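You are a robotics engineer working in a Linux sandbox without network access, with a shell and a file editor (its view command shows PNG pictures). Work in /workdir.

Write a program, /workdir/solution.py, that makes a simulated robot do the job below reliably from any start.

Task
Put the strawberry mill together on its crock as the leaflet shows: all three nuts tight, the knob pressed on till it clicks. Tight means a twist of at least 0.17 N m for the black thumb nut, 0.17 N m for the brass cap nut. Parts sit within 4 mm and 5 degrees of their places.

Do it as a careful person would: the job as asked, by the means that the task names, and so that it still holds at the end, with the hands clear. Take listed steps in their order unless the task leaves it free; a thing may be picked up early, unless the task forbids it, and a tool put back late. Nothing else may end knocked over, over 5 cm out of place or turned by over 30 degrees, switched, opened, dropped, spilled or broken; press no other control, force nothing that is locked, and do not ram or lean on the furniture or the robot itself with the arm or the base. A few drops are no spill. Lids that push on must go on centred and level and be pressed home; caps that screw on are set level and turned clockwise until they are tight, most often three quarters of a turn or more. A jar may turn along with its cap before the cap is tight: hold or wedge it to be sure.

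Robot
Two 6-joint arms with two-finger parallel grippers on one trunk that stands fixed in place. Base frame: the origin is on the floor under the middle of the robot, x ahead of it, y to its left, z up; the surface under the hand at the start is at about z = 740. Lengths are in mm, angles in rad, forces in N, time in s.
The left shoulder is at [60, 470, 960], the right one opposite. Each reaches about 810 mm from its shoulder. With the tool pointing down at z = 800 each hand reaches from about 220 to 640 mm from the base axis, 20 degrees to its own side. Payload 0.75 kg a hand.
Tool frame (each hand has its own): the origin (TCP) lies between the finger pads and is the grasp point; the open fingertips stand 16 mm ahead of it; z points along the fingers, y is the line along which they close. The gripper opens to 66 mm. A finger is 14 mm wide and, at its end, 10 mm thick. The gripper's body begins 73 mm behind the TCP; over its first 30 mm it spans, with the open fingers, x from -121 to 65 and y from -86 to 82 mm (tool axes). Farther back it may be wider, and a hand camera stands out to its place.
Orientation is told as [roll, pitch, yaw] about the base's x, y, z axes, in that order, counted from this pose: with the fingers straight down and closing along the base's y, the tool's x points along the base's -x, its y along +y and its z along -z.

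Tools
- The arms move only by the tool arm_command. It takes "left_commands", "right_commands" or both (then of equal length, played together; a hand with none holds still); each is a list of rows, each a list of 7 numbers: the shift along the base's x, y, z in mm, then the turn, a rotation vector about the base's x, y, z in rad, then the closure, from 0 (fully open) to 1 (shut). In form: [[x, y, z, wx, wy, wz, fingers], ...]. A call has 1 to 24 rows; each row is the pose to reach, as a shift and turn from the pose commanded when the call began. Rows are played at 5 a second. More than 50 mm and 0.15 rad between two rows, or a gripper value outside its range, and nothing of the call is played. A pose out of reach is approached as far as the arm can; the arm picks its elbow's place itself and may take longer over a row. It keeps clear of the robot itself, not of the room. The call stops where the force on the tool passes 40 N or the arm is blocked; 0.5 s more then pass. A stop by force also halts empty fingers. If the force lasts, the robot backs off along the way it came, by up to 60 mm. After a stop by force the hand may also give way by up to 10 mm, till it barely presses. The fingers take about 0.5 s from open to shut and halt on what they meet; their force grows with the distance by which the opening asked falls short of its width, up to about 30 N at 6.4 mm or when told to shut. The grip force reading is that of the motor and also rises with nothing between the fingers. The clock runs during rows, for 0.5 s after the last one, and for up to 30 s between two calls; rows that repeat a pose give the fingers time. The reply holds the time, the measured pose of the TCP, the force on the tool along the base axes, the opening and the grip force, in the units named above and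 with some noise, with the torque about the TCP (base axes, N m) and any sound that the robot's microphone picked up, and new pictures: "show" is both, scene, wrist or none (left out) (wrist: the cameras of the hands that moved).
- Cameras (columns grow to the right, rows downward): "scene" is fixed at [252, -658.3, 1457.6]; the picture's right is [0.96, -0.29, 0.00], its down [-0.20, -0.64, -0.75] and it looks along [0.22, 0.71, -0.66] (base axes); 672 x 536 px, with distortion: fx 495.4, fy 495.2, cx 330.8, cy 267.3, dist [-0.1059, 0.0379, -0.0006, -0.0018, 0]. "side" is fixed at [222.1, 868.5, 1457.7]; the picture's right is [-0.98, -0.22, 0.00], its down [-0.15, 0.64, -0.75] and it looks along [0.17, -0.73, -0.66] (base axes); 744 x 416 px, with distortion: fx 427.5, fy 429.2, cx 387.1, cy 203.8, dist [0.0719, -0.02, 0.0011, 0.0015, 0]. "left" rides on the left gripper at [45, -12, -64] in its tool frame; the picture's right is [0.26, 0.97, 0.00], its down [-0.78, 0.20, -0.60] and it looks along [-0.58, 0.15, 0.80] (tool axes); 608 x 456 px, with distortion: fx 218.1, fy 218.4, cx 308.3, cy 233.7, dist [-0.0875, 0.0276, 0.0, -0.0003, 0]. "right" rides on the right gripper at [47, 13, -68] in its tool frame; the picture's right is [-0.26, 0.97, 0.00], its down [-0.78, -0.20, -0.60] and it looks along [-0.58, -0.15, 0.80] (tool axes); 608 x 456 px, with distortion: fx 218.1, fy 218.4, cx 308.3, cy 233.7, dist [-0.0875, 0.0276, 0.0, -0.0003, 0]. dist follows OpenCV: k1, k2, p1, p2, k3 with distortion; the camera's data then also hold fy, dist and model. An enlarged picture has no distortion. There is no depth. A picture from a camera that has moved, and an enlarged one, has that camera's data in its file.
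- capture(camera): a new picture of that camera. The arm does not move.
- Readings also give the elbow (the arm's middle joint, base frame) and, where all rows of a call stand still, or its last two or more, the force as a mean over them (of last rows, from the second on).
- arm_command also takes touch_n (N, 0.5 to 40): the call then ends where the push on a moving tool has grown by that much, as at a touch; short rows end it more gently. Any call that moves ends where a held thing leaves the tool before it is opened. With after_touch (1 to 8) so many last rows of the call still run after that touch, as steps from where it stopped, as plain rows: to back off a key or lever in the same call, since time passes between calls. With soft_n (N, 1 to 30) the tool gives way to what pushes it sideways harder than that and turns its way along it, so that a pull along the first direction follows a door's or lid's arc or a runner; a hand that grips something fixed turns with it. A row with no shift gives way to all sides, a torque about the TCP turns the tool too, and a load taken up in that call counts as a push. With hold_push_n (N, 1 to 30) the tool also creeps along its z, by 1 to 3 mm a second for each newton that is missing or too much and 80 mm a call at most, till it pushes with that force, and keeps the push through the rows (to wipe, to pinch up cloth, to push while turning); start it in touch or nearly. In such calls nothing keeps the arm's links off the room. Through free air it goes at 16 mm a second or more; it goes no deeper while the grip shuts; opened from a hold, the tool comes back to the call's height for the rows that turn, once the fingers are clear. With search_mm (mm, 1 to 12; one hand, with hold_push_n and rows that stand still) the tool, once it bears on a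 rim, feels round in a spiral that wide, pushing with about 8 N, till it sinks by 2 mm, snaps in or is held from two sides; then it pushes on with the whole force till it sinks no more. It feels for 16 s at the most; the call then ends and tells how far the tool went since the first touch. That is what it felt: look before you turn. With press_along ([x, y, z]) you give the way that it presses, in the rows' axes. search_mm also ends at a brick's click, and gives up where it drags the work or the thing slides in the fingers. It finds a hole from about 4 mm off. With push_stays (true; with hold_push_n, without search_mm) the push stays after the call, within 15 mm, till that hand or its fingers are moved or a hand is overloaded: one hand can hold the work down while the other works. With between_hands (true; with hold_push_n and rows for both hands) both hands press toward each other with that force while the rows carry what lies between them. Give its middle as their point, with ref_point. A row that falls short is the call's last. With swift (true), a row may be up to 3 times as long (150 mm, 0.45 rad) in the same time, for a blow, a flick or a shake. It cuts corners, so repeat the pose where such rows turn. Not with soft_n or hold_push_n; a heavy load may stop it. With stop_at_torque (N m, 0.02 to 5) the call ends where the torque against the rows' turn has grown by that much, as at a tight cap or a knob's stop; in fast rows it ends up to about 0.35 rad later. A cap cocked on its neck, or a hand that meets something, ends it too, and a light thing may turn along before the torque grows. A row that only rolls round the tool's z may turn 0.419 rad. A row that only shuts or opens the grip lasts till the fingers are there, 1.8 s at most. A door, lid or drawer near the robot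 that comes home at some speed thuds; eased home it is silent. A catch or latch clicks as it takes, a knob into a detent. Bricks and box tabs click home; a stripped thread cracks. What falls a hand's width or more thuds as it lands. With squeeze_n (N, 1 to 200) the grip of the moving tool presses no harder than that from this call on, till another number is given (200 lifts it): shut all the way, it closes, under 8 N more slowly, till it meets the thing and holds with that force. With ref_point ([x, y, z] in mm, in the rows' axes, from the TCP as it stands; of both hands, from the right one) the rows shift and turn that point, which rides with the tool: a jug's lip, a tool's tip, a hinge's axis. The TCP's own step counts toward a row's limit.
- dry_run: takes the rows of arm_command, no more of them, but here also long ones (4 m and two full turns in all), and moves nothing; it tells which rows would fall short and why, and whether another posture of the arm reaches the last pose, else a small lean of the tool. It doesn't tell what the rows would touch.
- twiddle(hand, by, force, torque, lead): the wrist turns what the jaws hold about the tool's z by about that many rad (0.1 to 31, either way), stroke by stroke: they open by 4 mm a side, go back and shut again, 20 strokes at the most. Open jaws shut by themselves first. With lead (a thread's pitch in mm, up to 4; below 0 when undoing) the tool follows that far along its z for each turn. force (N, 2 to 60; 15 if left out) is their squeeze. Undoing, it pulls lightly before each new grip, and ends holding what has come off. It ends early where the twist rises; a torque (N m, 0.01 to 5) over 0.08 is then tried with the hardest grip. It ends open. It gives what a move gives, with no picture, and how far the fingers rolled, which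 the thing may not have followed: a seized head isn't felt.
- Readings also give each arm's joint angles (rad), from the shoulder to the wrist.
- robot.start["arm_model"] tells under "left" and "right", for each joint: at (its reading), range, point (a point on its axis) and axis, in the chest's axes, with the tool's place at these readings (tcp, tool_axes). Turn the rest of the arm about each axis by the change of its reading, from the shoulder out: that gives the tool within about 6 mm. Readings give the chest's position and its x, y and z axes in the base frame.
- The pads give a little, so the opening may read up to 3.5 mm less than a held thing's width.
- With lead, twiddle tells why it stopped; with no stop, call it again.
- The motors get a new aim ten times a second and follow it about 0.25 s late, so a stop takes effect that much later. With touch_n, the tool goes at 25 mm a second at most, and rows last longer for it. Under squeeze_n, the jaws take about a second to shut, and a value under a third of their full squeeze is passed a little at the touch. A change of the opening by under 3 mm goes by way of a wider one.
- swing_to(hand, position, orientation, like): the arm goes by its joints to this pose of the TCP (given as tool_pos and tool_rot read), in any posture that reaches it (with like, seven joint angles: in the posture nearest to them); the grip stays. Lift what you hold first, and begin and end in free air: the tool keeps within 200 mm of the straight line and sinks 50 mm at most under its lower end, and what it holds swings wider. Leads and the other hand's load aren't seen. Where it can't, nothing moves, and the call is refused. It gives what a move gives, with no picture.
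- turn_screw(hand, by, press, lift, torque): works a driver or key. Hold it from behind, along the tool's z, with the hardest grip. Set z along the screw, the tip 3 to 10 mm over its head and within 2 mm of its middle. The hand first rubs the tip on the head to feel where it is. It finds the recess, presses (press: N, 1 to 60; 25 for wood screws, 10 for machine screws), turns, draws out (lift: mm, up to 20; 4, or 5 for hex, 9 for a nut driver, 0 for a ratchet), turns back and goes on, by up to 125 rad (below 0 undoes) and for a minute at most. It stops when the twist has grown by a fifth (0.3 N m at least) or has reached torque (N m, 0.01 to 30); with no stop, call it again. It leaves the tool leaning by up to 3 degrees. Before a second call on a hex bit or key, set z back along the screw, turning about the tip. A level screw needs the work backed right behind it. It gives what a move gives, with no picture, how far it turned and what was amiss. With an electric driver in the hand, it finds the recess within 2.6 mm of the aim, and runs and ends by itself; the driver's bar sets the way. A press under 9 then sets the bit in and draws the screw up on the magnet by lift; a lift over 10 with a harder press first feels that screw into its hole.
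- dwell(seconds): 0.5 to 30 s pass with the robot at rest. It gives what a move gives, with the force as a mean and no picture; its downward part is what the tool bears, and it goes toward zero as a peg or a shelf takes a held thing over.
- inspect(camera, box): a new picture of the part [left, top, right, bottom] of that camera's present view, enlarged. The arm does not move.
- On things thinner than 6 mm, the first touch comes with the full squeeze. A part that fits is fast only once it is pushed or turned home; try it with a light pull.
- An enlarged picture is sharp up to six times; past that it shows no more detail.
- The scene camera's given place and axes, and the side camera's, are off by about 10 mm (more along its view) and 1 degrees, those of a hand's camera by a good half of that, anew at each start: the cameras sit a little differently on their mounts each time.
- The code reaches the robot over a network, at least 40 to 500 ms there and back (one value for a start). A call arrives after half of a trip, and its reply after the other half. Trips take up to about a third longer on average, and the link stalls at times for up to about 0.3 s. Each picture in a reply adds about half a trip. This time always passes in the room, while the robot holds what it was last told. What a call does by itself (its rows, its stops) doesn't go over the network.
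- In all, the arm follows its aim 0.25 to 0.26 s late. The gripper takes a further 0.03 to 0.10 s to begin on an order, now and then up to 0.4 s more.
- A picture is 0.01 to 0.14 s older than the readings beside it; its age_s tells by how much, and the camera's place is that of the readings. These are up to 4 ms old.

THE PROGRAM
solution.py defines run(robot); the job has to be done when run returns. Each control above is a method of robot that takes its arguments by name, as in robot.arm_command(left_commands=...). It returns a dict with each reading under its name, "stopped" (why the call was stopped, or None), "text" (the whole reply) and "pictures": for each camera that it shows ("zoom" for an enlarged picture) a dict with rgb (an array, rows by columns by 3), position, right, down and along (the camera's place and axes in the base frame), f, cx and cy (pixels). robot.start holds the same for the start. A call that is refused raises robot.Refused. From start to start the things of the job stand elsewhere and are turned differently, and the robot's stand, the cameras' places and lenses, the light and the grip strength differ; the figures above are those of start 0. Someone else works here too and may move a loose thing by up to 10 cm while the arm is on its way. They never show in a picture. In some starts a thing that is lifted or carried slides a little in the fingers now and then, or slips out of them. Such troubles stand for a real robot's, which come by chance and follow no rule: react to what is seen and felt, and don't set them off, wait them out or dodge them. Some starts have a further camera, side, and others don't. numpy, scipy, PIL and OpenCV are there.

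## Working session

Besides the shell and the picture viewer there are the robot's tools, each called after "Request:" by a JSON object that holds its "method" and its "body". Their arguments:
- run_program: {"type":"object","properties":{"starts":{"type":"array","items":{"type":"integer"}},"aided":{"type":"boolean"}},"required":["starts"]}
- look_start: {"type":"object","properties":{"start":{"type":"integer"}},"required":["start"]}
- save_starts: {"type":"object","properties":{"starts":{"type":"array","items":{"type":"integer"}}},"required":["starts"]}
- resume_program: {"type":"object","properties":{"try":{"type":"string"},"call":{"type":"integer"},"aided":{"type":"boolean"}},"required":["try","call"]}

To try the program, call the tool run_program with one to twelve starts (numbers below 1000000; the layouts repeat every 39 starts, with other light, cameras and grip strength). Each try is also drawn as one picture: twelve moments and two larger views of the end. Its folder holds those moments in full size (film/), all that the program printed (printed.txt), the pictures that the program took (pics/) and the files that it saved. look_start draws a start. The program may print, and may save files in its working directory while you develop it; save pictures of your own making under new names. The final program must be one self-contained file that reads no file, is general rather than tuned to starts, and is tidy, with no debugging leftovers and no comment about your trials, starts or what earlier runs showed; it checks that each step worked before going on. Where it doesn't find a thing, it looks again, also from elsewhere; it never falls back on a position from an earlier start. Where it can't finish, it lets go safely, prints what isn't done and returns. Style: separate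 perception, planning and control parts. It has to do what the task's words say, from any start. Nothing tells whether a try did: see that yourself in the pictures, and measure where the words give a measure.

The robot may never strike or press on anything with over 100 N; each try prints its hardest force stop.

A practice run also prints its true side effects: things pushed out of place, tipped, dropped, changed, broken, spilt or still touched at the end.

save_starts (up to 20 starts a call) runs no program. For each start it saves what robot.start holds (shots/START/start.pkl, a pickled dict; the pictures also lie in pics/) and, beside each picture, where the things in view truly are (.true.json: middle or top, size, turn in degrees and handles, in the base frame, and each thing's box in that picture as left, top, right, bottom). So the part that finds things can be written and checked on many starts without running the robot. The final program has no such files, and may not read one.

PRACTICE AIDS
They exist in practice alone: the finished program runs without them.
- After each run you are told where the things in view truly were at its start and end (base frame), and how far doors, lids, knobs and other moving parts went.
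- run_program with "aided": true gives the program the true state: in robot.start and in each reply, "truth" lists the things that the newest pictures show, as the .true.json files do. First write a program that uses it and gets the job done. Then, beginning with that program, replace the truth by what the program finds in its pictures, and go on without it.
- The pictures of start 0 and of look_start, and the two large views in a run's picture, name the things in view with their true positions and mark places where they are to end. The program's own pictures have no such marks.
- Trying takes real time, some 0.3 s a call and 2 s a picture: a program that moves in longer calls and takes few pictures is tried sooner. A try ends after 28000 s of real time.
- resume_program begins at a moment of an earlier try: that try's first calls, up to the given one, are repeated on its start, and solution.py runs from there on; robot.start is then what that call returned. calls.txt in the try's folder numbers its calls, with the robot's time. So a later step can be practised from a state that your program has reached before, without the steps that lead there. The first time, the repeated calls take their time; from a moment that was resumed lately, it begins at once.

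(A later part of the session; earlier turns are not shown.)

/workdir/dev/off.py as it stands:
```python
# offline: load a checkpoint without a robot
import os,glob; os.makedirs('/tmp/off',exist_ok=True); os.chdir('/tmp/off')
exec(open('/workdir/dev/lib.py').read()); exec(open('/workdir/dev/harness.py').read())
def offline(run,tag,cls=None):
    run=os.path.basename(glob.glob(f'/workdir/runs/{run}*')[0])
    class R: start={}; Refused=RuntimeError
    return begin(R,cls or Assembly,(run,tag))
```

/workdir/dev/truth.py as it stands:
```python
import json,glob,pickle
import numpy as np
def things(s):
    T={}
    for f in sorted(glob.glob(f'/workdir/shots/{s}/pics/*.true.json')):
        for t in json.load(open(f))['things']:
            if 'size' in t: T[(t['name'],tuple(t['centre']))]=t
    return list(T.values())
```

Request:
{"method": "run_program", "body": {"starts": [67,68,69,70,71,72,73,74,75,76,77,126]}}

```text
start 67: the program ran to its end; ended at 1475 s after 866 calls; force stops 0; side effects: none; picture: runs/057_start67/film.png
truly, at the start (base frame, mm): stoneware crock middle [431.0, 60.0, 795.0], turned -23.0 degrees; mill hopper middle [529.0, 330.0, 775.0], turned -84.0 degrees; sieve disc middle [356.0, 386.0, 754.0], turned 6.0 degrees; mill paddle middle [380.0, 258.0, 777.0], turned -84.0 degrees; red bridge bar middle [444.0, -258.0, 759.0], turned -1.0 degrees; mill crank middle [593.0, -103.0, 753.0], turned 0.0 degrees; black thumb nut middle [516.0, -308.0, 751.0], turned -42.0 degrees; black thumb nut middle [389.0, -152.0, 747.0], turned 54.0 degrees; brass cap nut middle [524.0, -414.0, 752.0], turned 135.0 degrees; red crank knob middle [557.0, -152.0, 757.0], turned 81.0 degrees; yellow crank tray middle [444.0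, -308.0, 748.0], turned -91.0 degrees; yellow hopper tray middle [459.0, 323.0, 749.0], turned -85.0 degrees
truly, at the end (base frame, mm): stoneware crock middle [340.0, -100.0, 795.0], turned -13.0 degrees; mill hopper middle [342.0, -100.0, 831.0], turned 167.0 degrees; sieve disc middle [341.0, -100.0, 813.0], turned 80.0 degrees; mill paddle middle [341.0, -100.0, 840.0], turned 108.0 degrees; red bridge bar middle [341.0, -100.0, 852.0], turned -14.0 degrees; mill crank middle [313.0, -93.0, 869.0], turned 165.0 degrees; black thumb nut middle [258.0, -80.0, 862.0], turned -177.0 degrees; black thumb nut middle [426.0, -120.0, 862.0], turned -154.0 degrees; brass cap nut middle [340.0, -100.0, 874.0], turned -72.0 degrees; red crank knob middle [285.0, -86.0, 881.0], turned -68.0 degrees; yellow hopper tray middle [459.0, 324.0, 749.0], turned -85.0 degrees; yellow crank tray middle [444.0, -308.0, 748.0], turned -91.0 degrees
The nut is tight: it bore a twist of 0.29 N m.
The second nut is tight: it bore a twist of 0.28 N m.
The cap is tight: it bore a twist of 0.41 N m.
The knob has clicked home.

start 68: the program ran to its end; ended at 1707 s after 1055 calls; force stops 0; side effects: none; picture: runs/057_start68/film.png
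truly, at the start (base frame, mm): stoneware crock middle [473.0, -45.0, 795.0], turned 98.0 degrees; mill hopper middle [564.0, 398.0, 775.0], turned -88.0 degrees; sieve disc middle [403.0, 391.0, 754.0], turned 159.0 degrees; mill paddle middle [473.0, 142.0, 773.0], turned 111.0 degrees; red bridge bar middle [505.0, -255.0, 759.0], turned 0.0 degrees; mill crank middle [475.0, -467.0, 753.0], turned 144.0 degrees; black thumb nut middle [475.0, -324.0, 751.0], turned 82.0 degrees; black thumb nut middle [318.0, -203.0, 747.0], turned -79.0 degrees; brass cap nut middle [650.0, -107.0, 748.0], turned 12.0 degrees; red crank knob middle [353.0, -63.0, 757.0], turned 155.0 degrees; yellow crank tray middle [505.0, -305.0, 748.0], turned -90.0 degrees
truly, at the end (base frame, mm): stoneware crock middle [379.0, 153.0, 795.0], turned 16.0 degrees; mill hopper middle [379.0, 152.0, 831.0], turned -165.0 degrees; sieve disc middle [379.0, 152.0, 813.0], turned 95.0 degrees; mill paddle middle [378.0, 152.0, 840.0], turned 17.0 degrees; red bridge bar middle [379.0, 153.0, 852.0], turned -165.0 degrees; mill crank middle [351.0, 144.0, 870.0], turned -164.0 degrees; black thumb nut middle [462.0, 175.0, 862.0], turned 177.0 degrees; black thumb nut middle [296.0, 129.0, 862.0], turned -158.0 degrees; brass cap nut middle [377.0, 152.0, 874.0], turned 75.0 degrees; red crank knob middle [324.0, 136.0, 881.0], turned -20.0 degrees; yellow hopper tray middle [495.0, 376.0, 749.0], turned -85.0 degrees; yellow crank tray middle [505.0, -305.0, 748.0], turned -90.0 degrees
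The nut is tight: it bore a twist of 0.37 N m.
The second nut is tight: it bore a twist of 0.45 N m.
The cap is tight: it bore a twist of 0.27 N m.
The knob has clicked home.

start 69: the program ran to its end; ended at 1824 s after 935 calls; force stops 0; side effects: none; picture: runs/057_start69/film.png
truly, at the start (base frame, mm): stoneware crock middle [478.0, 13.0, 795.0], turned 147.0 degrees; mill hopper middle [528.0, 319.0, 775.0], turned 92.0 degrees; sieve disc middle [386.0, 394.0, 754.0], turned 77.0 degrees; mill paddle middle [319.0, 287.0, 778.0], turned 53.0 degrees; red bridge bar middle [455.0, -255.0, 759.0], turned 0.0 degrees; mill crank middle [471.0, -197.0, 765.0], turned 48.0 degrees; black thumb nut middle [442.0, -461.0, 747.0], turned -65.0 degrees; black thumb nut middle [374.0, -374.0, 751.0], turned 90.0 degrees; brass cap nut middle [267.0, -27.0, 748.0], turned 103.0 degrees; red crank knob middle [310.0, -445.0, 757.0], turned 111.0 degrees; yellow hopper tray middle [457.0, 322.0, 749.0], turned -103.0 degrees; yellow crank tray middle [455.0, -305.0, 748.0], turned -90.0 degrees
truly, at the end (base frame, mm): stoneware crock middle [329.0, -91.0, 795.0], turned 170.0 degrees; mill hopper middle [328.0, -92.0, 831.0], turned -10.0 degrees; sieve disc middle [328.0, -93.0, 813.0], turned -67.0 degrees; mill paddle middle [327.0, -93.0, 840.0], turned 112.0 degrees; red bridge bar middle [327.0, -93.0, 852.0], turned -10.0 degrees; mill crank middle [299.0, -88.0, 869.0], turned 169.0 degrees; black thumb nut middle [413.0, -108.0, 862.0], turned 71.0 degrees; black thumb nut middle [244.0, -77.0, 862.0], turned -90.0 degrees; brass cap nut middle [326.0, -93.0, 874.0], turned 39.0 degrees; red crank knob middle [271.0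, -83.0, 881.0], turned -108.0 degrees; yellow hopper tray middle [457.0, 322.0, 749.0], turned -103.0 degrees; yellow crank tray middle [455.0, -305.0, 748.0], turned -90.0 degrees
The nut is tight: it bore a twist of 0.28 N m.
The second nut is tight: it bore a twist of 0.29 N m.
The cap is tight: it bore a twist of 0.24 N m.
The knob has clicked home.

start 70: the program ran to its end; ended at 1681 s after 1050 calls; force stops 0; side effects: none; picture: runs/057_start70/film.png
truly, at the start (base frame, mm): stoneware crock middle [446.0, 7.0, 795.0], turned 94.0 degrees; mill hopper middle [578.0, 423.0, 775.0], turned -89.0 degrees; sieve disc middle [399.0, 480.0, 754.0], turned 152.0 degrees; mill paddle middle [472.0, 206.0, 773.0], turned -118.0 degrees; red bridge bar middle [505.0, -205.0, 759.0], turned 0.0 degrees; mill crank middle [496.0, -154.0, 763.0], turned -7.0 degrees; black thumb nut middle [347.0, -400.0, 747.0], turned 61.0 degrees; black thumb nut middle [413.0, -318.0, 751.0], turned 140.0 degrees; brass cap nut middle [587.0, -308.0, 752.0], turned 23.0 degrees; red crank knob middle [587.0, -12.0, 757.0], turned -22.0 degrees; yellow crank tray middle [505.0, -255.0, 748.0], turned -90.0 degrees
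truly, at the end (base frame, mm): stoneware crock middle [380.0, 202.0, 795.0], turned 115.0 degrees; mill hopper middle [380.0, 201.0, 831.0], turned -66.0 degrees; sieve disc middle [379.0, 201.0, 813.0], turned 108.0 degrees; mill paddle middle [379.0, 202.0, 840.0], turned -121.0 degrees; red bridge bar middle [379.0, 201.0, 852.0], turned 114.0 degrees; mill crank middle [365.0, 226.0, 870.0], turned 119.0 degrees; black thumb nut middle [344.0, 280.0, 862.0], turned -110.0 degrees; black thumb nut middle [415.0, 123.0, 862.0], turned 28.0 degrees; brass cap nut middle [378.0, 202.0, 874.0], turned -115.0 degrees; red crank knob middle [351.0, 252.0, 881.0], turned -97.0 degrees; yellow hopper tray middle [508.0, 422.0, 749.0], turned -89.0 degrees; yellow crank tray middle [505.0, -255.0, 748.0], turned -90.0 degrees
The nut is tight: it bore a twist of 0.31 N m.
A setback on the way to the second nut: the second nut is not where it was.
The second nut is tight: it bore a twist of 0.28 N m.
The cap is tight: it bore a twist of 0.20 N m.
The knob has clicked home.

start 71: the program ran to its end; ended at 815 s after 398 calls; force stops 0; side effects: none; picture: runs/057_start71/film.png
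truly, at the start (base frame, mm): stoneware crock middle [431.0, -4.0, 795.0], turned 86.0 degrees; mill hopper middle [563.0, 428.0, 775.0], turned -94.0 degrees; sieve disc middle [355.0, 442.0, 754.0], turned 112.0 degrees; mill paddle middle [372.0, 316.0, 777.0], turned -91.0 degrees; red bridge bar middle [455.0, -255.0, 759.0], turned 0.0 degrees; mill crank middle [278.0, -369.0, 753.0], turned 91.0 degrees; black thumb nut middle [395.0, -150.0, 747.0], turned -84.0 degrees; black thumb nut middle [272.0, -100.0, 747.0], turned -167.0 degrees; brass cap nut middle [480.0, -308.0, 752.0], turned 108.0 degrees; red crank knob middle [265.0, -161.0, 757.0], turned -52.0 degrees; yellow crank tray middle [455.0, -305.0, 748.0], turned -90.0 degrees
truly, at the end (base frame, mm): stoneware crock middle [329.0, 177.0, 795.0], turned 117.0 degrees; mill hopper middle [329.0, 177.0, 831.0], turned -63.0 degrees; sieve disc middle [328.0, 177.0, 813.0], turned 52.0 degrees; mill paddle middle [328.0, 177.0, 839.0], turned -94.0 degrees; red bridge bar middle [355.0, -23.0, 743.0], turned 90.0 degrees; mill crank middle [278.0, -369.0, 753.0], turned 91.0 degrees; black thumb nut middle [288.0, 64.0, 747.0], turned -109.0 degrees; black thumb nut middle [272.0, -100.0, 747.0], turned -167.0 degrees; brass cap nut middle [480.0, -308.0, 752.0], turned 108.0 degrees; red crank knob middle [265.0, -161.0, 757.0], turned -52.0 degrees; yellow hopper tray middle [458.0, 371.0, 749.0], turned -92.0 degrees; yellow crank tray middle [455.0, -305.0, 748.0], turned -90.0 degrees
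A setback on the way to the hopper: the hopper slipped out of the fingers.
A setback on the way to the bar: the bar is not where it was.
A setback on the way to the bar: the bar lies where no hand can take it.
A setback on the way to the bar: the bar lies where no hand can take it.
A setback on the way to the bar: the bar lies where no hand can take it.
A setback on the way to the bar: the bar lies where no hand can take it.
A setback on the way to the bar: the bar lies where no hand can take it.
A setback on the way to the bar: the bar lies where no hand can take it.
The mill is not finished. Not in place or not fast: bar, nut, second nut, crank, cap, knob.

start 72: the program ran to its end; ended at 1749 s after 1073 calls; force stops 0; side effects: none; picture: runs/057_start72/film.png
truly, at the start (base frame, mm): stoneware crock middle [482.0, 135.0, 795.0], turned 140.0 degrees; mill hopper middle [600.0, 462.0, 775.0], turned -22.0 degrees; sieve disc middle [416.0, 523.0, 754.0], turned 85.0 degrees; mill paddle middle [406.0, 412.0, 777.0], turned -95.0 degrees; red bridge bar middle [505.0, -155.0, 759.0], turned 0.0 degrees; mill crank middle [604.0, -304.0, 768.0], turned -38.0 degrees; black thumb nut middle [442.0, -279.0, 751.0], turned -155.0 degrees; black thumb nut middle [710.0, -223.0, 747.0], turned 72.0 degrees; brass cap nut middle [566.0, -74.0, 748.0], turned 13.0 degrees; red crank knob middle [398.0, -47.0, 757.0], turned 141.0 degrees
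truly, at the end (base frame, mm): stoneware crock middle [383.0, 232.0, 795.0], turned 140.0 degrees; mill hopper middle [383.0, 232.0, 831.0], turned -41.0 degrees; sieve disc middle [384.0, 231.0, 813.0], turned 48.0 degrees; mill paddle middle [384.0, 232.0, 840.0], turned -98.0 degrees; red bridge bar middle [384.0, 232.0, 852.0], turned -40.0 degrees; mill crank middle [362.0, 250.0, 869.0], turned 140.0 degrees; black thumb nut middle [449.0, 176.0, 862.0], turned 61.0 degrees; black thumb nut middle [318.0, 288.0, 862.0], turned 160.0 degrees; brass cap nut middle [383.0, 232.0, 874.0], turned 96.0 degrees; red crank knob middle [340.0, 268.0, 881.0], turned 6.0 degrees; yellow hopper tray middle [494.0, 462.0, 749.0], turned -95.0 degrees; yellow crank tray middle [505.0, -205.0, 748.0], turned -90.0 degrees
A setback on the way to the hopper: the crock is not where it was.
The nut is tight: it bore a twist of 0.33 N m.
The second nut is tight: it bore a twist of 0.30 N m.
The cap is tight: it bore a twist of 0.27 N m.
The knob has clicked home.

start 73: the program ran to its end; ended at 1734 s after 949 calls; force stops 0; side effects: none; picture: runs/057_start73/film.png
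truly, at the start (base frame, mm): stoneware crock middle [543.0, 150.0, 795.0], turned -98.0 degrees; mill hopper middle [537.0, 560.0, 775.0], turned -52.0 degrees; sieve disc middle [359.0, 549.0, 754.0], turned 100.0 degrees; mill paddle middle [379.0, 438.0, 777.0], turned -80.0 degrees; red bridge bar middle [455.0, -105.0, 759.0], turned 0.0 degrees; mill crank middle [317.0, -204.0, 763.0], turned -57.0 degrees; black thumb nut middle [503.0, -316.0, 747.0], turned -67.0 degrees; black thumb nut middle [320.0, 53.0, 747.0], turned 119.0 degrees; brass cap nut middle [283.0, -315.0, 748.0], turned -7.0 degrees; red crank knob middle [445.0, 3.0, 757.0], turned -164.0 degrees; yellow crank tray middle [455.0, -155.0, 748.0], turned -90.0 degrees
truly, at the end (base frame, mm): stoneware crock middle [394.0, 218.0, 795.0], turned -69.0 degrees; mill hopper middle [394.0, 217.0, 831.0], turned -69.0 degrees; sieve disc middle [395.0, 218.0, 813.0], turned 52.0 degrees; mill paddle middle [394.0, 219.0, 840.0], turned 51.0 degrees; red bridge bar middle [394.0, 218.0, 852.0], turned -69.0 degrees; mill crank middle [384.0, 245.0, 869.0], turned 110.0 degrees; black thumb nut middle [363.0, 298.0, 862.0], turned 138.0 degrees; black thumb nut middle [424.0, 137.0, 862.0], turned -76.0 degrees; brass cap nut middle [394.0, 220.0, 874.0], turned -38.0 degrees; red crank knob middle [375.0, 272.0, 881.0], turned -43.0 degrees; yellow hopper tray middle [452.0, 509.0, 749.0], turned -80.0 degrees
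The nut is tight: it bore a twist of 0.31 N m.
The second nut is tight: it bore a twist of 0.27 N m.
The cap is tight: it bore a twist of 0.29 N m.
The knob has clicked home.

start 74: the program ran to its end; ended at 1821 s after 1153 calls; force stops 0; side effects: none; picture: runs/057_start74/film.png
truly, at the start (base frame, mm): stoneware crock middle [500.0, 60.0, 795.0], turned -90.0 degrees; mill hopper middle [577.0, 315.0, 775.0], turned -93.0 degrees; sieve disc middle [437.0, 349.0, 754.0], turned 86.0 degrees; mill paddle middle [354.0, 102.0, 773.0], turned 22.0 degrees; red bridge bar middle [505.0, -205.0, 759.0], turned 0.0 degrees; mill crank middle [615.0, -49.0, 753.0], turned 66.0 degrees; black thumb nut middle [556.0, -415.0, 747.0], turned 40.0 degrees; black thumb nut middle [548.0, -111.0, 747.0], turned 135.0 degrees; brass cap nut middle [405.0, -77.0, 748.0], turned -101.0 degrees; red crank knob middle [400.0, -296.0, 761.0], turned -170.0 degrees; yellow crank tray middle [505.0, -255.0, 748.0], turned -90.0 degrees; yellow hopper tray middle [507.0, 318.0, 749.0], turned -93.0 degrees
truly, at the end (base frame, mm): stoneware crock middle [374.0, 117.0, 795.0], turned -161.0 degrees; mill hopper middle [376.0, 119.0, 831.0], turned -161.0 degrees; sieve disc middle [375.0, 120.0, 813.0], turned 12.0 degrees; mill paddle middle [375.0, 119.0, 840.0], turned 146.0 degrees; red bridge bar middle [376.0, 119.0, 852.0], turned 18.0 degrees; mill crank middle [350.0, 107.0, 869.0], turned -156.0 degrees; black thumb nut middle [457.0, 147.0, 862.0], turned -93.0 degrees; black thumb nut middle [294.0, 91.0, 862.0], turned 59.0 degrees; brass cap nut middle [374.0, 119.0, 874.0], turned -65.0 degrees; red crank knob middle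 [323.0, 95.0, 881.0], turned -80.0 degrees; yellow hopper tray middle [507.0, 318.0, 749.0], turned -93.0 degrees; yellow crank tray middle [505.0, -255.0, 748.0], turned -90.0 degrees
A setback on the way to the hopper: the paddle is not where it was.
The nut is tight: it bore a twist of 0.36 N m.
The second nut is tight: it bore a twist of 0.33 N m.
The cap is tight: it bore a twist of 0.31 N m.
The knob has clicked home.

start 75: the program ran to its end; ended at 1776 s after 1141 calls; force stops 0; side effects: none; picture: runs/057_start75/film.png
truly, at the start (base frame, mm): stoneware crock middle [502.0, 17.0, 795.0], turned 55.0 degrees; mill hopper middle [537.0, 373.0, 775.0], turned 65.0 degrees; sieve disc middle [339.0, 410.0, 754.0], turned 55.0 degrees; mill paddle middle [315.0, 112.0, 773.0], turned 164.0 degrees; red bridge bar middle [455.0, -255.0, 759.0], turned 0.0 degrees; mill crank middle [549.0, -375.0, 769.0], turned -135.0 degrees; black thumb nut middle [315.0, -292.0, 751.0], turned 133.0 degrees; black thumb nut middle [302.0, -65.0, 747.0], turned -114.0 degrees; brass cap nut middle [278.0, -354.0, 748.0], turned 8.0 degrees; red crank knob middle [648.0, -387.0, 757.0], turned 114.0 degrees; yellow crank tray middle [455.0, -305.0, 748.0], turned -90.0 degrees; yellow hopper tray middle [446.0, 339.0, 749.0], turned -91.0 degrees
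truly, at the end (base frame, mm): stoneware crock middle [328.0, -99.0, 795.0], turned -20.0 degrees; mill hopper middle [330.0, -101.0, 831.0], turned -20.0 degrees; sieve disc middle [330.0, -100.0, 813.0], turned -114.0 degrees; mill paddle middle [329.0, -100.0, 840.0], turned 38.0 degrees; red bridge bar middle [330.0, -100.0, 852.0], turned -20.0 degrees; mill crank middle [303.0, -88.0, 869.0], turned 156.0 degrees; black thumb nut middle [411.0, -130.0, 862.0], turned -64.0 degrees; black thumb nut middle [250.0, -72.0, 862.0], turned 59.0 degrees; brass cap nut middle [328.0, -99.0, 874.0], turned 76.0 degrees; red crank knob middle [277.0, -76.0, 881.0], turned 110.0 degrees; yellow hopper tray middle [446.0, 339.0, 749.0], turned -91.0 degrees; yellow crank tray middle [455.0, -305.0, 748.0], turned -90.0 degrees
A setback on the way to the hopper: the crock is not where it was.
The nut is tight: it bore a twist of 0.34 N m.
The second nut is tight: it bore a twist of 0.44 N m.
The cap is tight: it bore a twist of 0.23 N m.
The knob has clicked home.

start 76: the program ran to its end; ended at 1659 s after 1029 calls; force stops 0; side effects: none; picture: runs/057_start76/film.png
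truly, at the start (base frame, mm): stoneware crock middle [439.0, 27.0, 795.0], turned -172.0 degrees; mill hopper middle [561.0, 442.0, 775.0], turned 65.0 degrees; sieve disc middle [456.0, 196.0, 750.0], turned 163.0 degrees; mill paddle middle [401.0, 358.0, 777.0], turned -88.0 degrees; red bridge bar middle [505.0, -205.0, 759.0], turned 0.0 degrees; mill crank middle [465.0, -325.0, 757.0], turned 29.0 degrees; black thumb nut middle [493.0, -112.0, 747.0], turned -180.0 degrees; black thumb nut middle [357.0, -423.0, 747.0], turned 34.0 degrees; brass cap nut middle [509.0, -414.0, 748.0], turned -109.0 degrees; red crank knob middle [625.0, 5.0, 757.0], turned 47.0 degrees; yellow crank tray middle [505.0, -255.0, 748.0], turned -90.0 degrees
truly, at the end (base frame, mm): stoneware crock middle [379.0, 180.0, 795.0], turned -173.0 degrees; mill hopper middle [381.0, 181.0, 831.0], turned 7.0 degrees; sieve disc middle [381.0, 182.0, 813.0], turned -164.0 degrees; mill paddle middle [381.0, 181.0, 840.0], turned -171.0 degrees; red bridge bar middle [381.0, 181.0, 852.0], turned -173.0 degrees; mill crank middle [353.0, 178.0, 870.0], turned -174.0 degrees; black thumb nut middle [466.0, 191.0, 862.0], turned 33.0 degrees; black thumb nut middle [295.0, 171.0, 862.0], turned 155.0 degrees; brass cap nut middle [380.0, 181.0, 874.0], turned -2.0 degrees; red crank knob middle [324.0, 175.0, 881.0], turned 50.0 degrees; yellow hopper tray middle [483.0, 417.0, 749.0], turned -89.0 degrees; yellow crank tray middle [505.0, -255.0, 748.0], turned -90.0 degrees
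The nut is tight: it bore a twist of 0.33 N m.
The second nut is tight: it bore a twist of 0.27 N m.
The cap is tight: it bore a twist of 0.21 N m.
The knob has clicked home.

start 77: the program ran to its end; ended at 1627 s after 989 calls; force stops 0; side effects: none; picture: runs/057_start77/film.png
truly, at the start (base frame, mm): stoneware crock middle [370.0, 60.0, 795.0], turned 64.0 degrees; mill hopper middle [499.0, 330.0, 775.0], turned -89.0 degrees; sieve disc middle [343.0, 382.0, 754.0], turned 91.0 degrees; mill paddle middle [544.0, -41.0, 773.0], turned -11.0 degrees; red bridge bar middle [455.0, -255.0, 759.0], turned 0.0 degrees; mill crank middle [453.0, -459.0, 748.0], turned 2.0 degrees; black thumb nut middle [357.0, -468.0, 747.0], turned 118.0 degrees; black thumb nut middle [389.0, -345.0, 751.0], turned -154.0 degrees; brass cap nut middle [606.0, -148.0, 748.0], turned 155.0 degrees; red crank knob middle [317.0, -250.0, 761.0], turned 142.0 degrees; yellow crank tray middle [455.0, -305.0, 748.0], turned -90.0 degrees; yellow hopper tray middle [429.0, 329.0, 749.0], turned -89.0 degrees
truly, at the end (base frame, mm): stoneware crock middle [331.0, -104.0, 795.0], turned -18.0 degrees; mill hopper middle [332.0, -104.0, 831.0], turned 162.0 degrees; sieve disc middle [332.0, -105.0, 813.0], turned 139.0 degrees; mill paddle middle [331.0, -105.0, 840.0], turned -75.0 degrees; red bridge bar middle [332.0, -104.0, 852.0], turned -17.0 degrees; mill crank middle [304.0, -97.0, 869.0], turned 163.0 degrees; black thumb nut middle [250.0, -78.0, 862.0], turned -47.0 degrees; black thumb nut middle [414.0, -130.0, 862.0], turned 10.0 degrees; brass cap nut middle [330.0, -104.0, 874.0], turned -44.0 degrees; red crank knob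 middle [277.0, -88.0, 881.0], turned 97.0 degrees; yellow hopper tray middle [429.0, 329.0, 749.0], turned -89.0 degrees; yellow crank tray middle [455.0, -305.0, 748.0], turned -90.0 degrees
A setback on the way to the sieve: the sieve slipped out of the fingers.
A setback on the way to the sieve: the sieve is not in the fingers.
A setback on the way to the sieve: the sieve slipped out of the fingers.
A setback on the way to the sieve: the sieve slipped out of the fingers.
The nut is tight: it bore a twist of 0.41 N m.
The second nut is tight: it bore a twist of 0.36 N m.
The cap is tight: it bore a twist of 0.26 N m.
The knob has clicked home.

start 126: the program ran to its end; ended at 1854 s after 1114 calls; force stops 0; side effects: none; picture: runs/057_start126/film.png
truly, at the start (base frame, mm): stoneware crock middle [424.0, 68.0, 795.0], turned 160.0 degrees; mill hopper middle [562.0, 348.0, 775.0], turned 91.0 degrees; sieve disc middle [414.0, 425.0, 754.0], turned 93.0 degrees; mill paddle middle [628.0, 45.0, 773.0], turned 17.0 degrees; red bridge bar middle [482.0, -241.0, 759.0], turned 5.0 degrees; mill crank middle [412.0, -446.0, 753.0], turned 6.0 degrees; black thumb nut middle [593.0, -296.0, 751.0], turned 27.0 degrees; black thumb nut middle [340.0, -67.0, 747.0], turned -16.0 degrees; brass cap nut middle [582.0, -187.0, 752.0], turned 62.0 degrees; red crank knob middle [429.0, -369.0, 761.0], turned 9.0 degrees; yellow crank tray middle [487.0, -290.0, 748.0], turned -85.0 degrees; yellow hopper tray middle [502.0, 375.0, 749.0], turned -87.0 degrees
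truly, at the end (base frame, mm): stoneware crock middle [386.0, 156.0, 795.0], turned -171.0 degrees; mill hopper middle [386.0, 157.0, 831.0], turned 9.0 degrees; sieve disc middle [387.0, 158.0, 813.0], turned 11.0 degrees; mill paddle middle [387.0, 157.0, 840.0], turned -114.0 degrees; red bridge bar middle [387.0, 158.0, 852.0], turned -170.0 degrees; mill crank middle [359.0, 154.0, 869.0], turned -173.0 degrees; black thumb nut middle [301.0, 143.0, 862.0], turned -126.0 degrees; black thumb nut middle [471.0, 171.0, 862.0], turned 176.0 degrees; brass cap nut middle [386.0, 157.0, 874.0], turned -51.0 degrees; red crank knob middle [330.0, 151.0, 881.0], turned -121.0 degrees; yellow hopper tray middle [502.0, 374.0, 749.0], turned -87.0 degrees; yellow crank tray middle [487.0, -290.0, 748.0], turned -85.0 degrees
The nut is tight: it bore a twist of 0.28 N m.
The second nut is tight: it bore a twist of 0.28 N m.
A setback on the way to the cap: the fingers do not get to the cap.
The cap is tight: it bore a twist of 0.27 N m.
The knob has clicked home.
```

View /workdir/runs/057_start71/film.png

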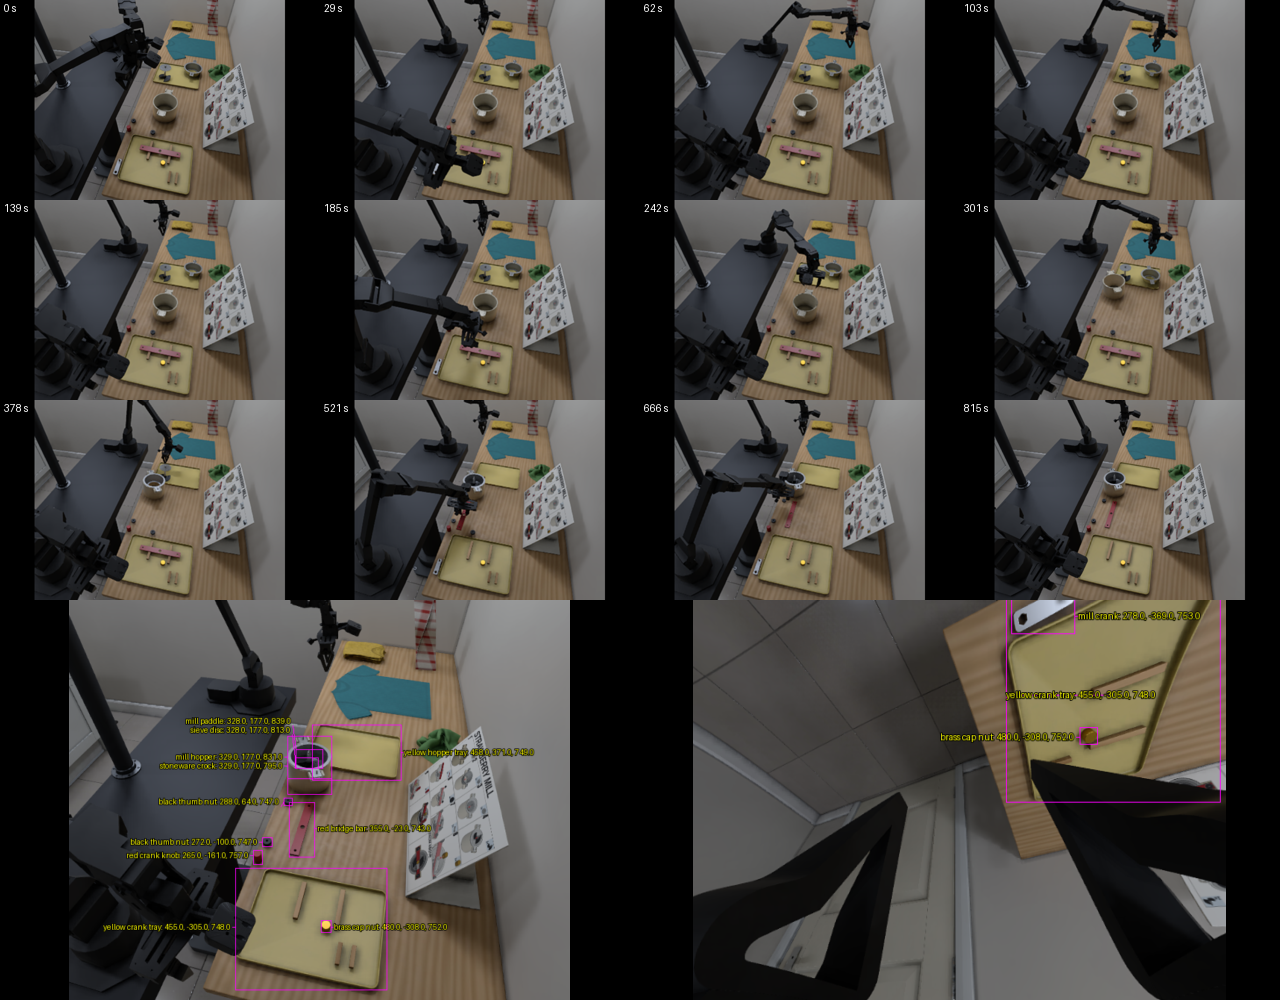

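```bash
cd /workdir; cat dev/pp.py; cat dev/worlds.py; tail -150 runs/057_start71/calls.txt | cut -c1-110 | awk 'NR%3==0'
```

```text
#!/usr/bin/env python
# pp.py run t0 t1 cols scale: montage of the program's own pictures between two robot times
import sys,glob,cv2,numpy as np,re,os
run=glob.glob('/workdir/runs/'+sys.argv[1]+'*')[0]; t0,t1,cols,sc=float(sys.argv[2]),float(sys.argv[3]),int(sys.argv[4]),float(sys.argv[5])
calls=[l.split() for l in open(run+'/calls.txt')]
shots=[(int(c[0]),float(c[1])) for c in calls if c[3] in('capture','inspect')]
fs=[f for f in sorted(glob.glob(run+'/pics/*.png'),key=lambda f:int(os.path.basename(f).split('_')[0])) if not os.path.basename(f).startswith('000')]
print(len(shots),len(fs))
ims=[]
for (n,t),f in zip(shots,fs):
    if t0<=t<=t1:
        im=(255*(cv2.imread(f)/255.)**.75).astype(np.uint8); k=min(608*sc/im.shape[1],456*sc/im.shape[0]); im=cv2.resize(im,None,fx=k,fy=k,interpolation=cv2.INTER_AREA)
        s=f'{n} {t:.0f}s {os.path.basename(f)[:-4]}'; cv2.putText(im,s,(3,14),0,.45,(0,0,0),3); cv2.putText(im,s,(3,14),0,.45,(255,255,255),1); ims.append(im)
h=int(456*sc)+1;w=int(608*sc)+1;cols=min(cols,len(ims))
W=np.zeros((h*((len(ims)+cols-1)//cols),w*cols,3),np.uint8)
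for k,i in enumerate(ims): W[(k//cols)*h:(k//cols)*h+i.shape[0],(k%cols)*w:(k%cols)*w+i.shape[1]]=i
cv2.imwrite('/workdir/view/a.png',W); print(len(ims),W.shape)
exec(open('/workdir/dev/off.py').read()); exec(open('/workdir/dev/truth.py').read())
def true_world(s,W=None):
    W=W or World(); W.things={}; nuts=0; T=things(s)
    for t in T:
        if t['name'] in NAMES:
            n=NAMES[t['name']]
            if n=='nut': n=['nut','second nut'][nuts]; nuts+=1
            W.put(n,true_frame(t))
    return W
251 478.4 s arm_command
254 482.1 s arm_command
257 486.3 s arm_command
260 494.3 s arm_command
263 499.7 s inspect
266 503.3 s inspect
269 507.7 s arm_command
272 510.9 s arm_command
275 515.5 s arm_command
278 522.3 s arm_command
281 525.8 s arm_command
284 529.9 s arm_command
287 537.5 s arm_command
290 544.3 s inspect
293 548.9 s arm_command
296 559.0 s arm_command
299 562.3 s capture
302 588.1 s arm_command
305 593.2 s inspect
308 596.8 s inspect
311 601.0 s arm_command
314 605.2 s arm_command
317 609.2 s arm_command
320 612.9 s arm_command
323 616.2 s inspect
326 628.5 s arm_command
329 632.2 s arm_command
332 635.7 s arm_command
335 639.0 s inspect
338 644.8 s arm_command
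341 648.6 s arm_command
344 653.1 s arm_command
347 668.7 s arm_command
350 673.4 s capture
353 678.8 s arm_command
356 694.8 s arm_command
359 700.1 s arm_command
362 703.4 s capture
365 720.8 s arm_command
368 725.1 s arm_command
371 730.1 s arm_command
374 733.3 s inspect
377 750.4 s arm_command
380 754.0 s capture
383 759.6 s arm_command
386 776.2 s arm_command
389 781.4 s arm_command
392 784.7 s capture
395 807.2 s arm_command
398 814.8 s arm_command
```

```bash
cd /workdir && python dev/pp.py 057_start71 505 815 5 0.5
```

```text
105 105
31 (1603, 1525, 3)
```

View /workdir/view/a.png

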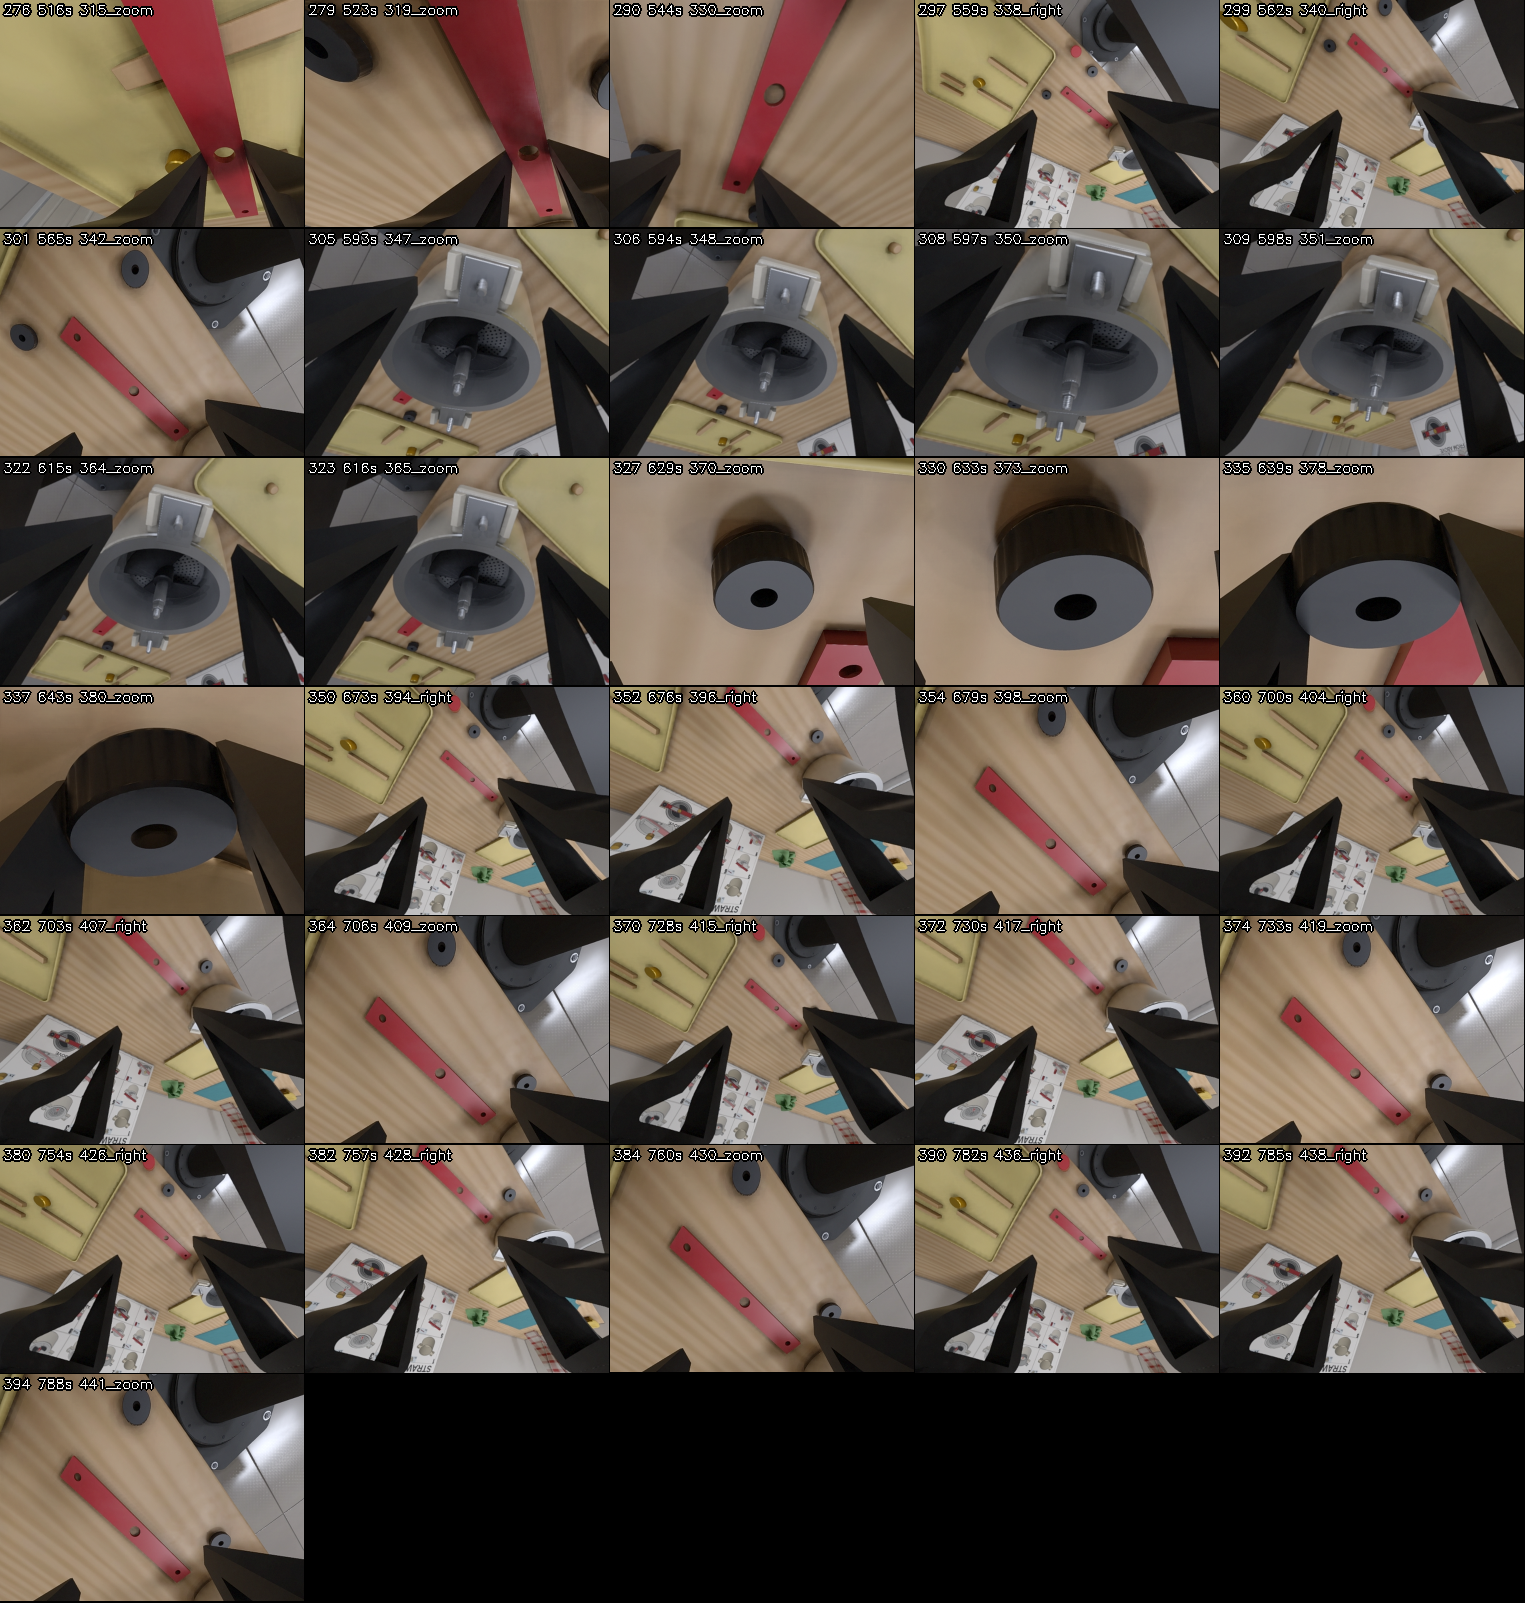

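```bash
cd /workdir && tail -n +38 dev/p2.py; echo ----; cat dev/p3.py; echo ----; cat dev/p5.py
```

```text
rng=np.random.default_rng(int(os.environ.get('SEED',0)))
def beside_mill(n):
    if n in ('second nut','crank','knob','paddle'):
        for _ in range(200):
            p=W.frame('crock')[:3,3]+rng.uniform(85,140)*heading(rng.uniform(-1.6,1.6)); F=standing(*p[:2],W.support(p),rng.uniform(0,6.3))
            if W.clearance(placed(shifted(F,6*UP),part_cloud(n)),[n])>5.5: W.put(n,F); return
def anywhere(n):
    if rng.random()<0.5:
        for _ in range(200):
            p=W.frame(n)[:3,3]+rng.uniform(40,110)*heading(rng.uniform(0,6.3)); F=standing(*p[:2],W.support(p),yaw_of(W.frame(n))+rng.uniform(-.5,.5))
            cl=placed(shifted(F,6*UP),part_cloud(n))
            if W.clearance(cl,[n])>5.5 and inside(W.table,cl[:,:3]).min()>2: W.put(n,F); OUT.append('*'); return
for s in sys.argv[1:]: layout(int(s.rstrip('mr')),beside_mill if 'm' in s else anywhere if 'r' in s else None)
----
exec(open('/workdir/dev/off.py').read())
job=offline('048_start65','pad'); job.world.put('bar',standing(358,-64,738.1,np.pi/2)); t=time.time()
print(job.planner.finger_room('bar')); tr=job.planner.next_leg('bar',job.seats('bar'),36,ANY_LEAN); print(tr and (tr.arm.side,tr.cost),time.time()-t)
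job=offline('048_start81','nut'); job.world.put('second nut',standing(350,-370,737.6,0)); t=time.time()
print(job.planner.finger_room('second nut')); tr=job.planner.next_leg('second nut',job.seats('second nut'),45,0); print(tr and (tr.arm.side,tr.cost),time.time()-t)
----
# quick dead-end census: only the moved part is fetched
src=open('/workdir/dev/p2.py').read(); exec(src[:src.index('def layout')])
seed=int(os.environ.get('SEED',0)); bad=tot=0
for s in map(int,sys.argv[1:]):
    rng=np.random.default_rng(s+100*seed); true_world(s,W)
    if 'right tray' not in W.things or any(n not in W.things for n in ORDER): continue
    x=W.frame('right tray')[0,3]; fx=round(x-205 if x<590 else 400,-1); W.clutter=np.zeros((0,2))
    W.table=np.array([[-1,0,fx],[0,-1,W.frame('right tray')[1,3]-200],[0,1,-800.],[1,0,-1000]]); job.mill=['crock']; job.undone=list(ORDER); job.arrange()
    for n in ORDER:
        keep=dict(W.things)
        for rep in range(6):
            for _ in range(200):
                p=keep[n].frame[:3,3]+rng.uniform(40,110)*heading(rng.uniform(0,6.3)); F=standing(*p[:2],W.support(p),yaw_of(keep[n].frame)+rng.uniform(-.5,.5))
                cl=placed(shifted(F,6*UP),part_cloud(n))
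                if W.clearance(cl,[n])>5.5 and inside(W.table,cl[:,:3]).min()>2: break
            else: continue
            W.put(n,F); tot+=1
            if PL.finger_room(n)<0:
                OUT.clear(); state=(n,{k:b.frame for k,b in W.things.items()},W.table,list(job.mill),list(job.undone))
                try: T=job.fetch(n); T.arm.held=None
                except Setback as e: bad+=1; pickle.dump(state,open(f'/tmp/dead_{s}_{n[:3]}{rep}_{seed}.pkl','wb')); print(s,n,p.round(),*OUT,flush=True)
            W.things=dict(keep)
        W.put(n,job.seats(n)[0]); job.mill.append(n); job.undone.remove(n)
print('dead',bad,'of',tot)
```

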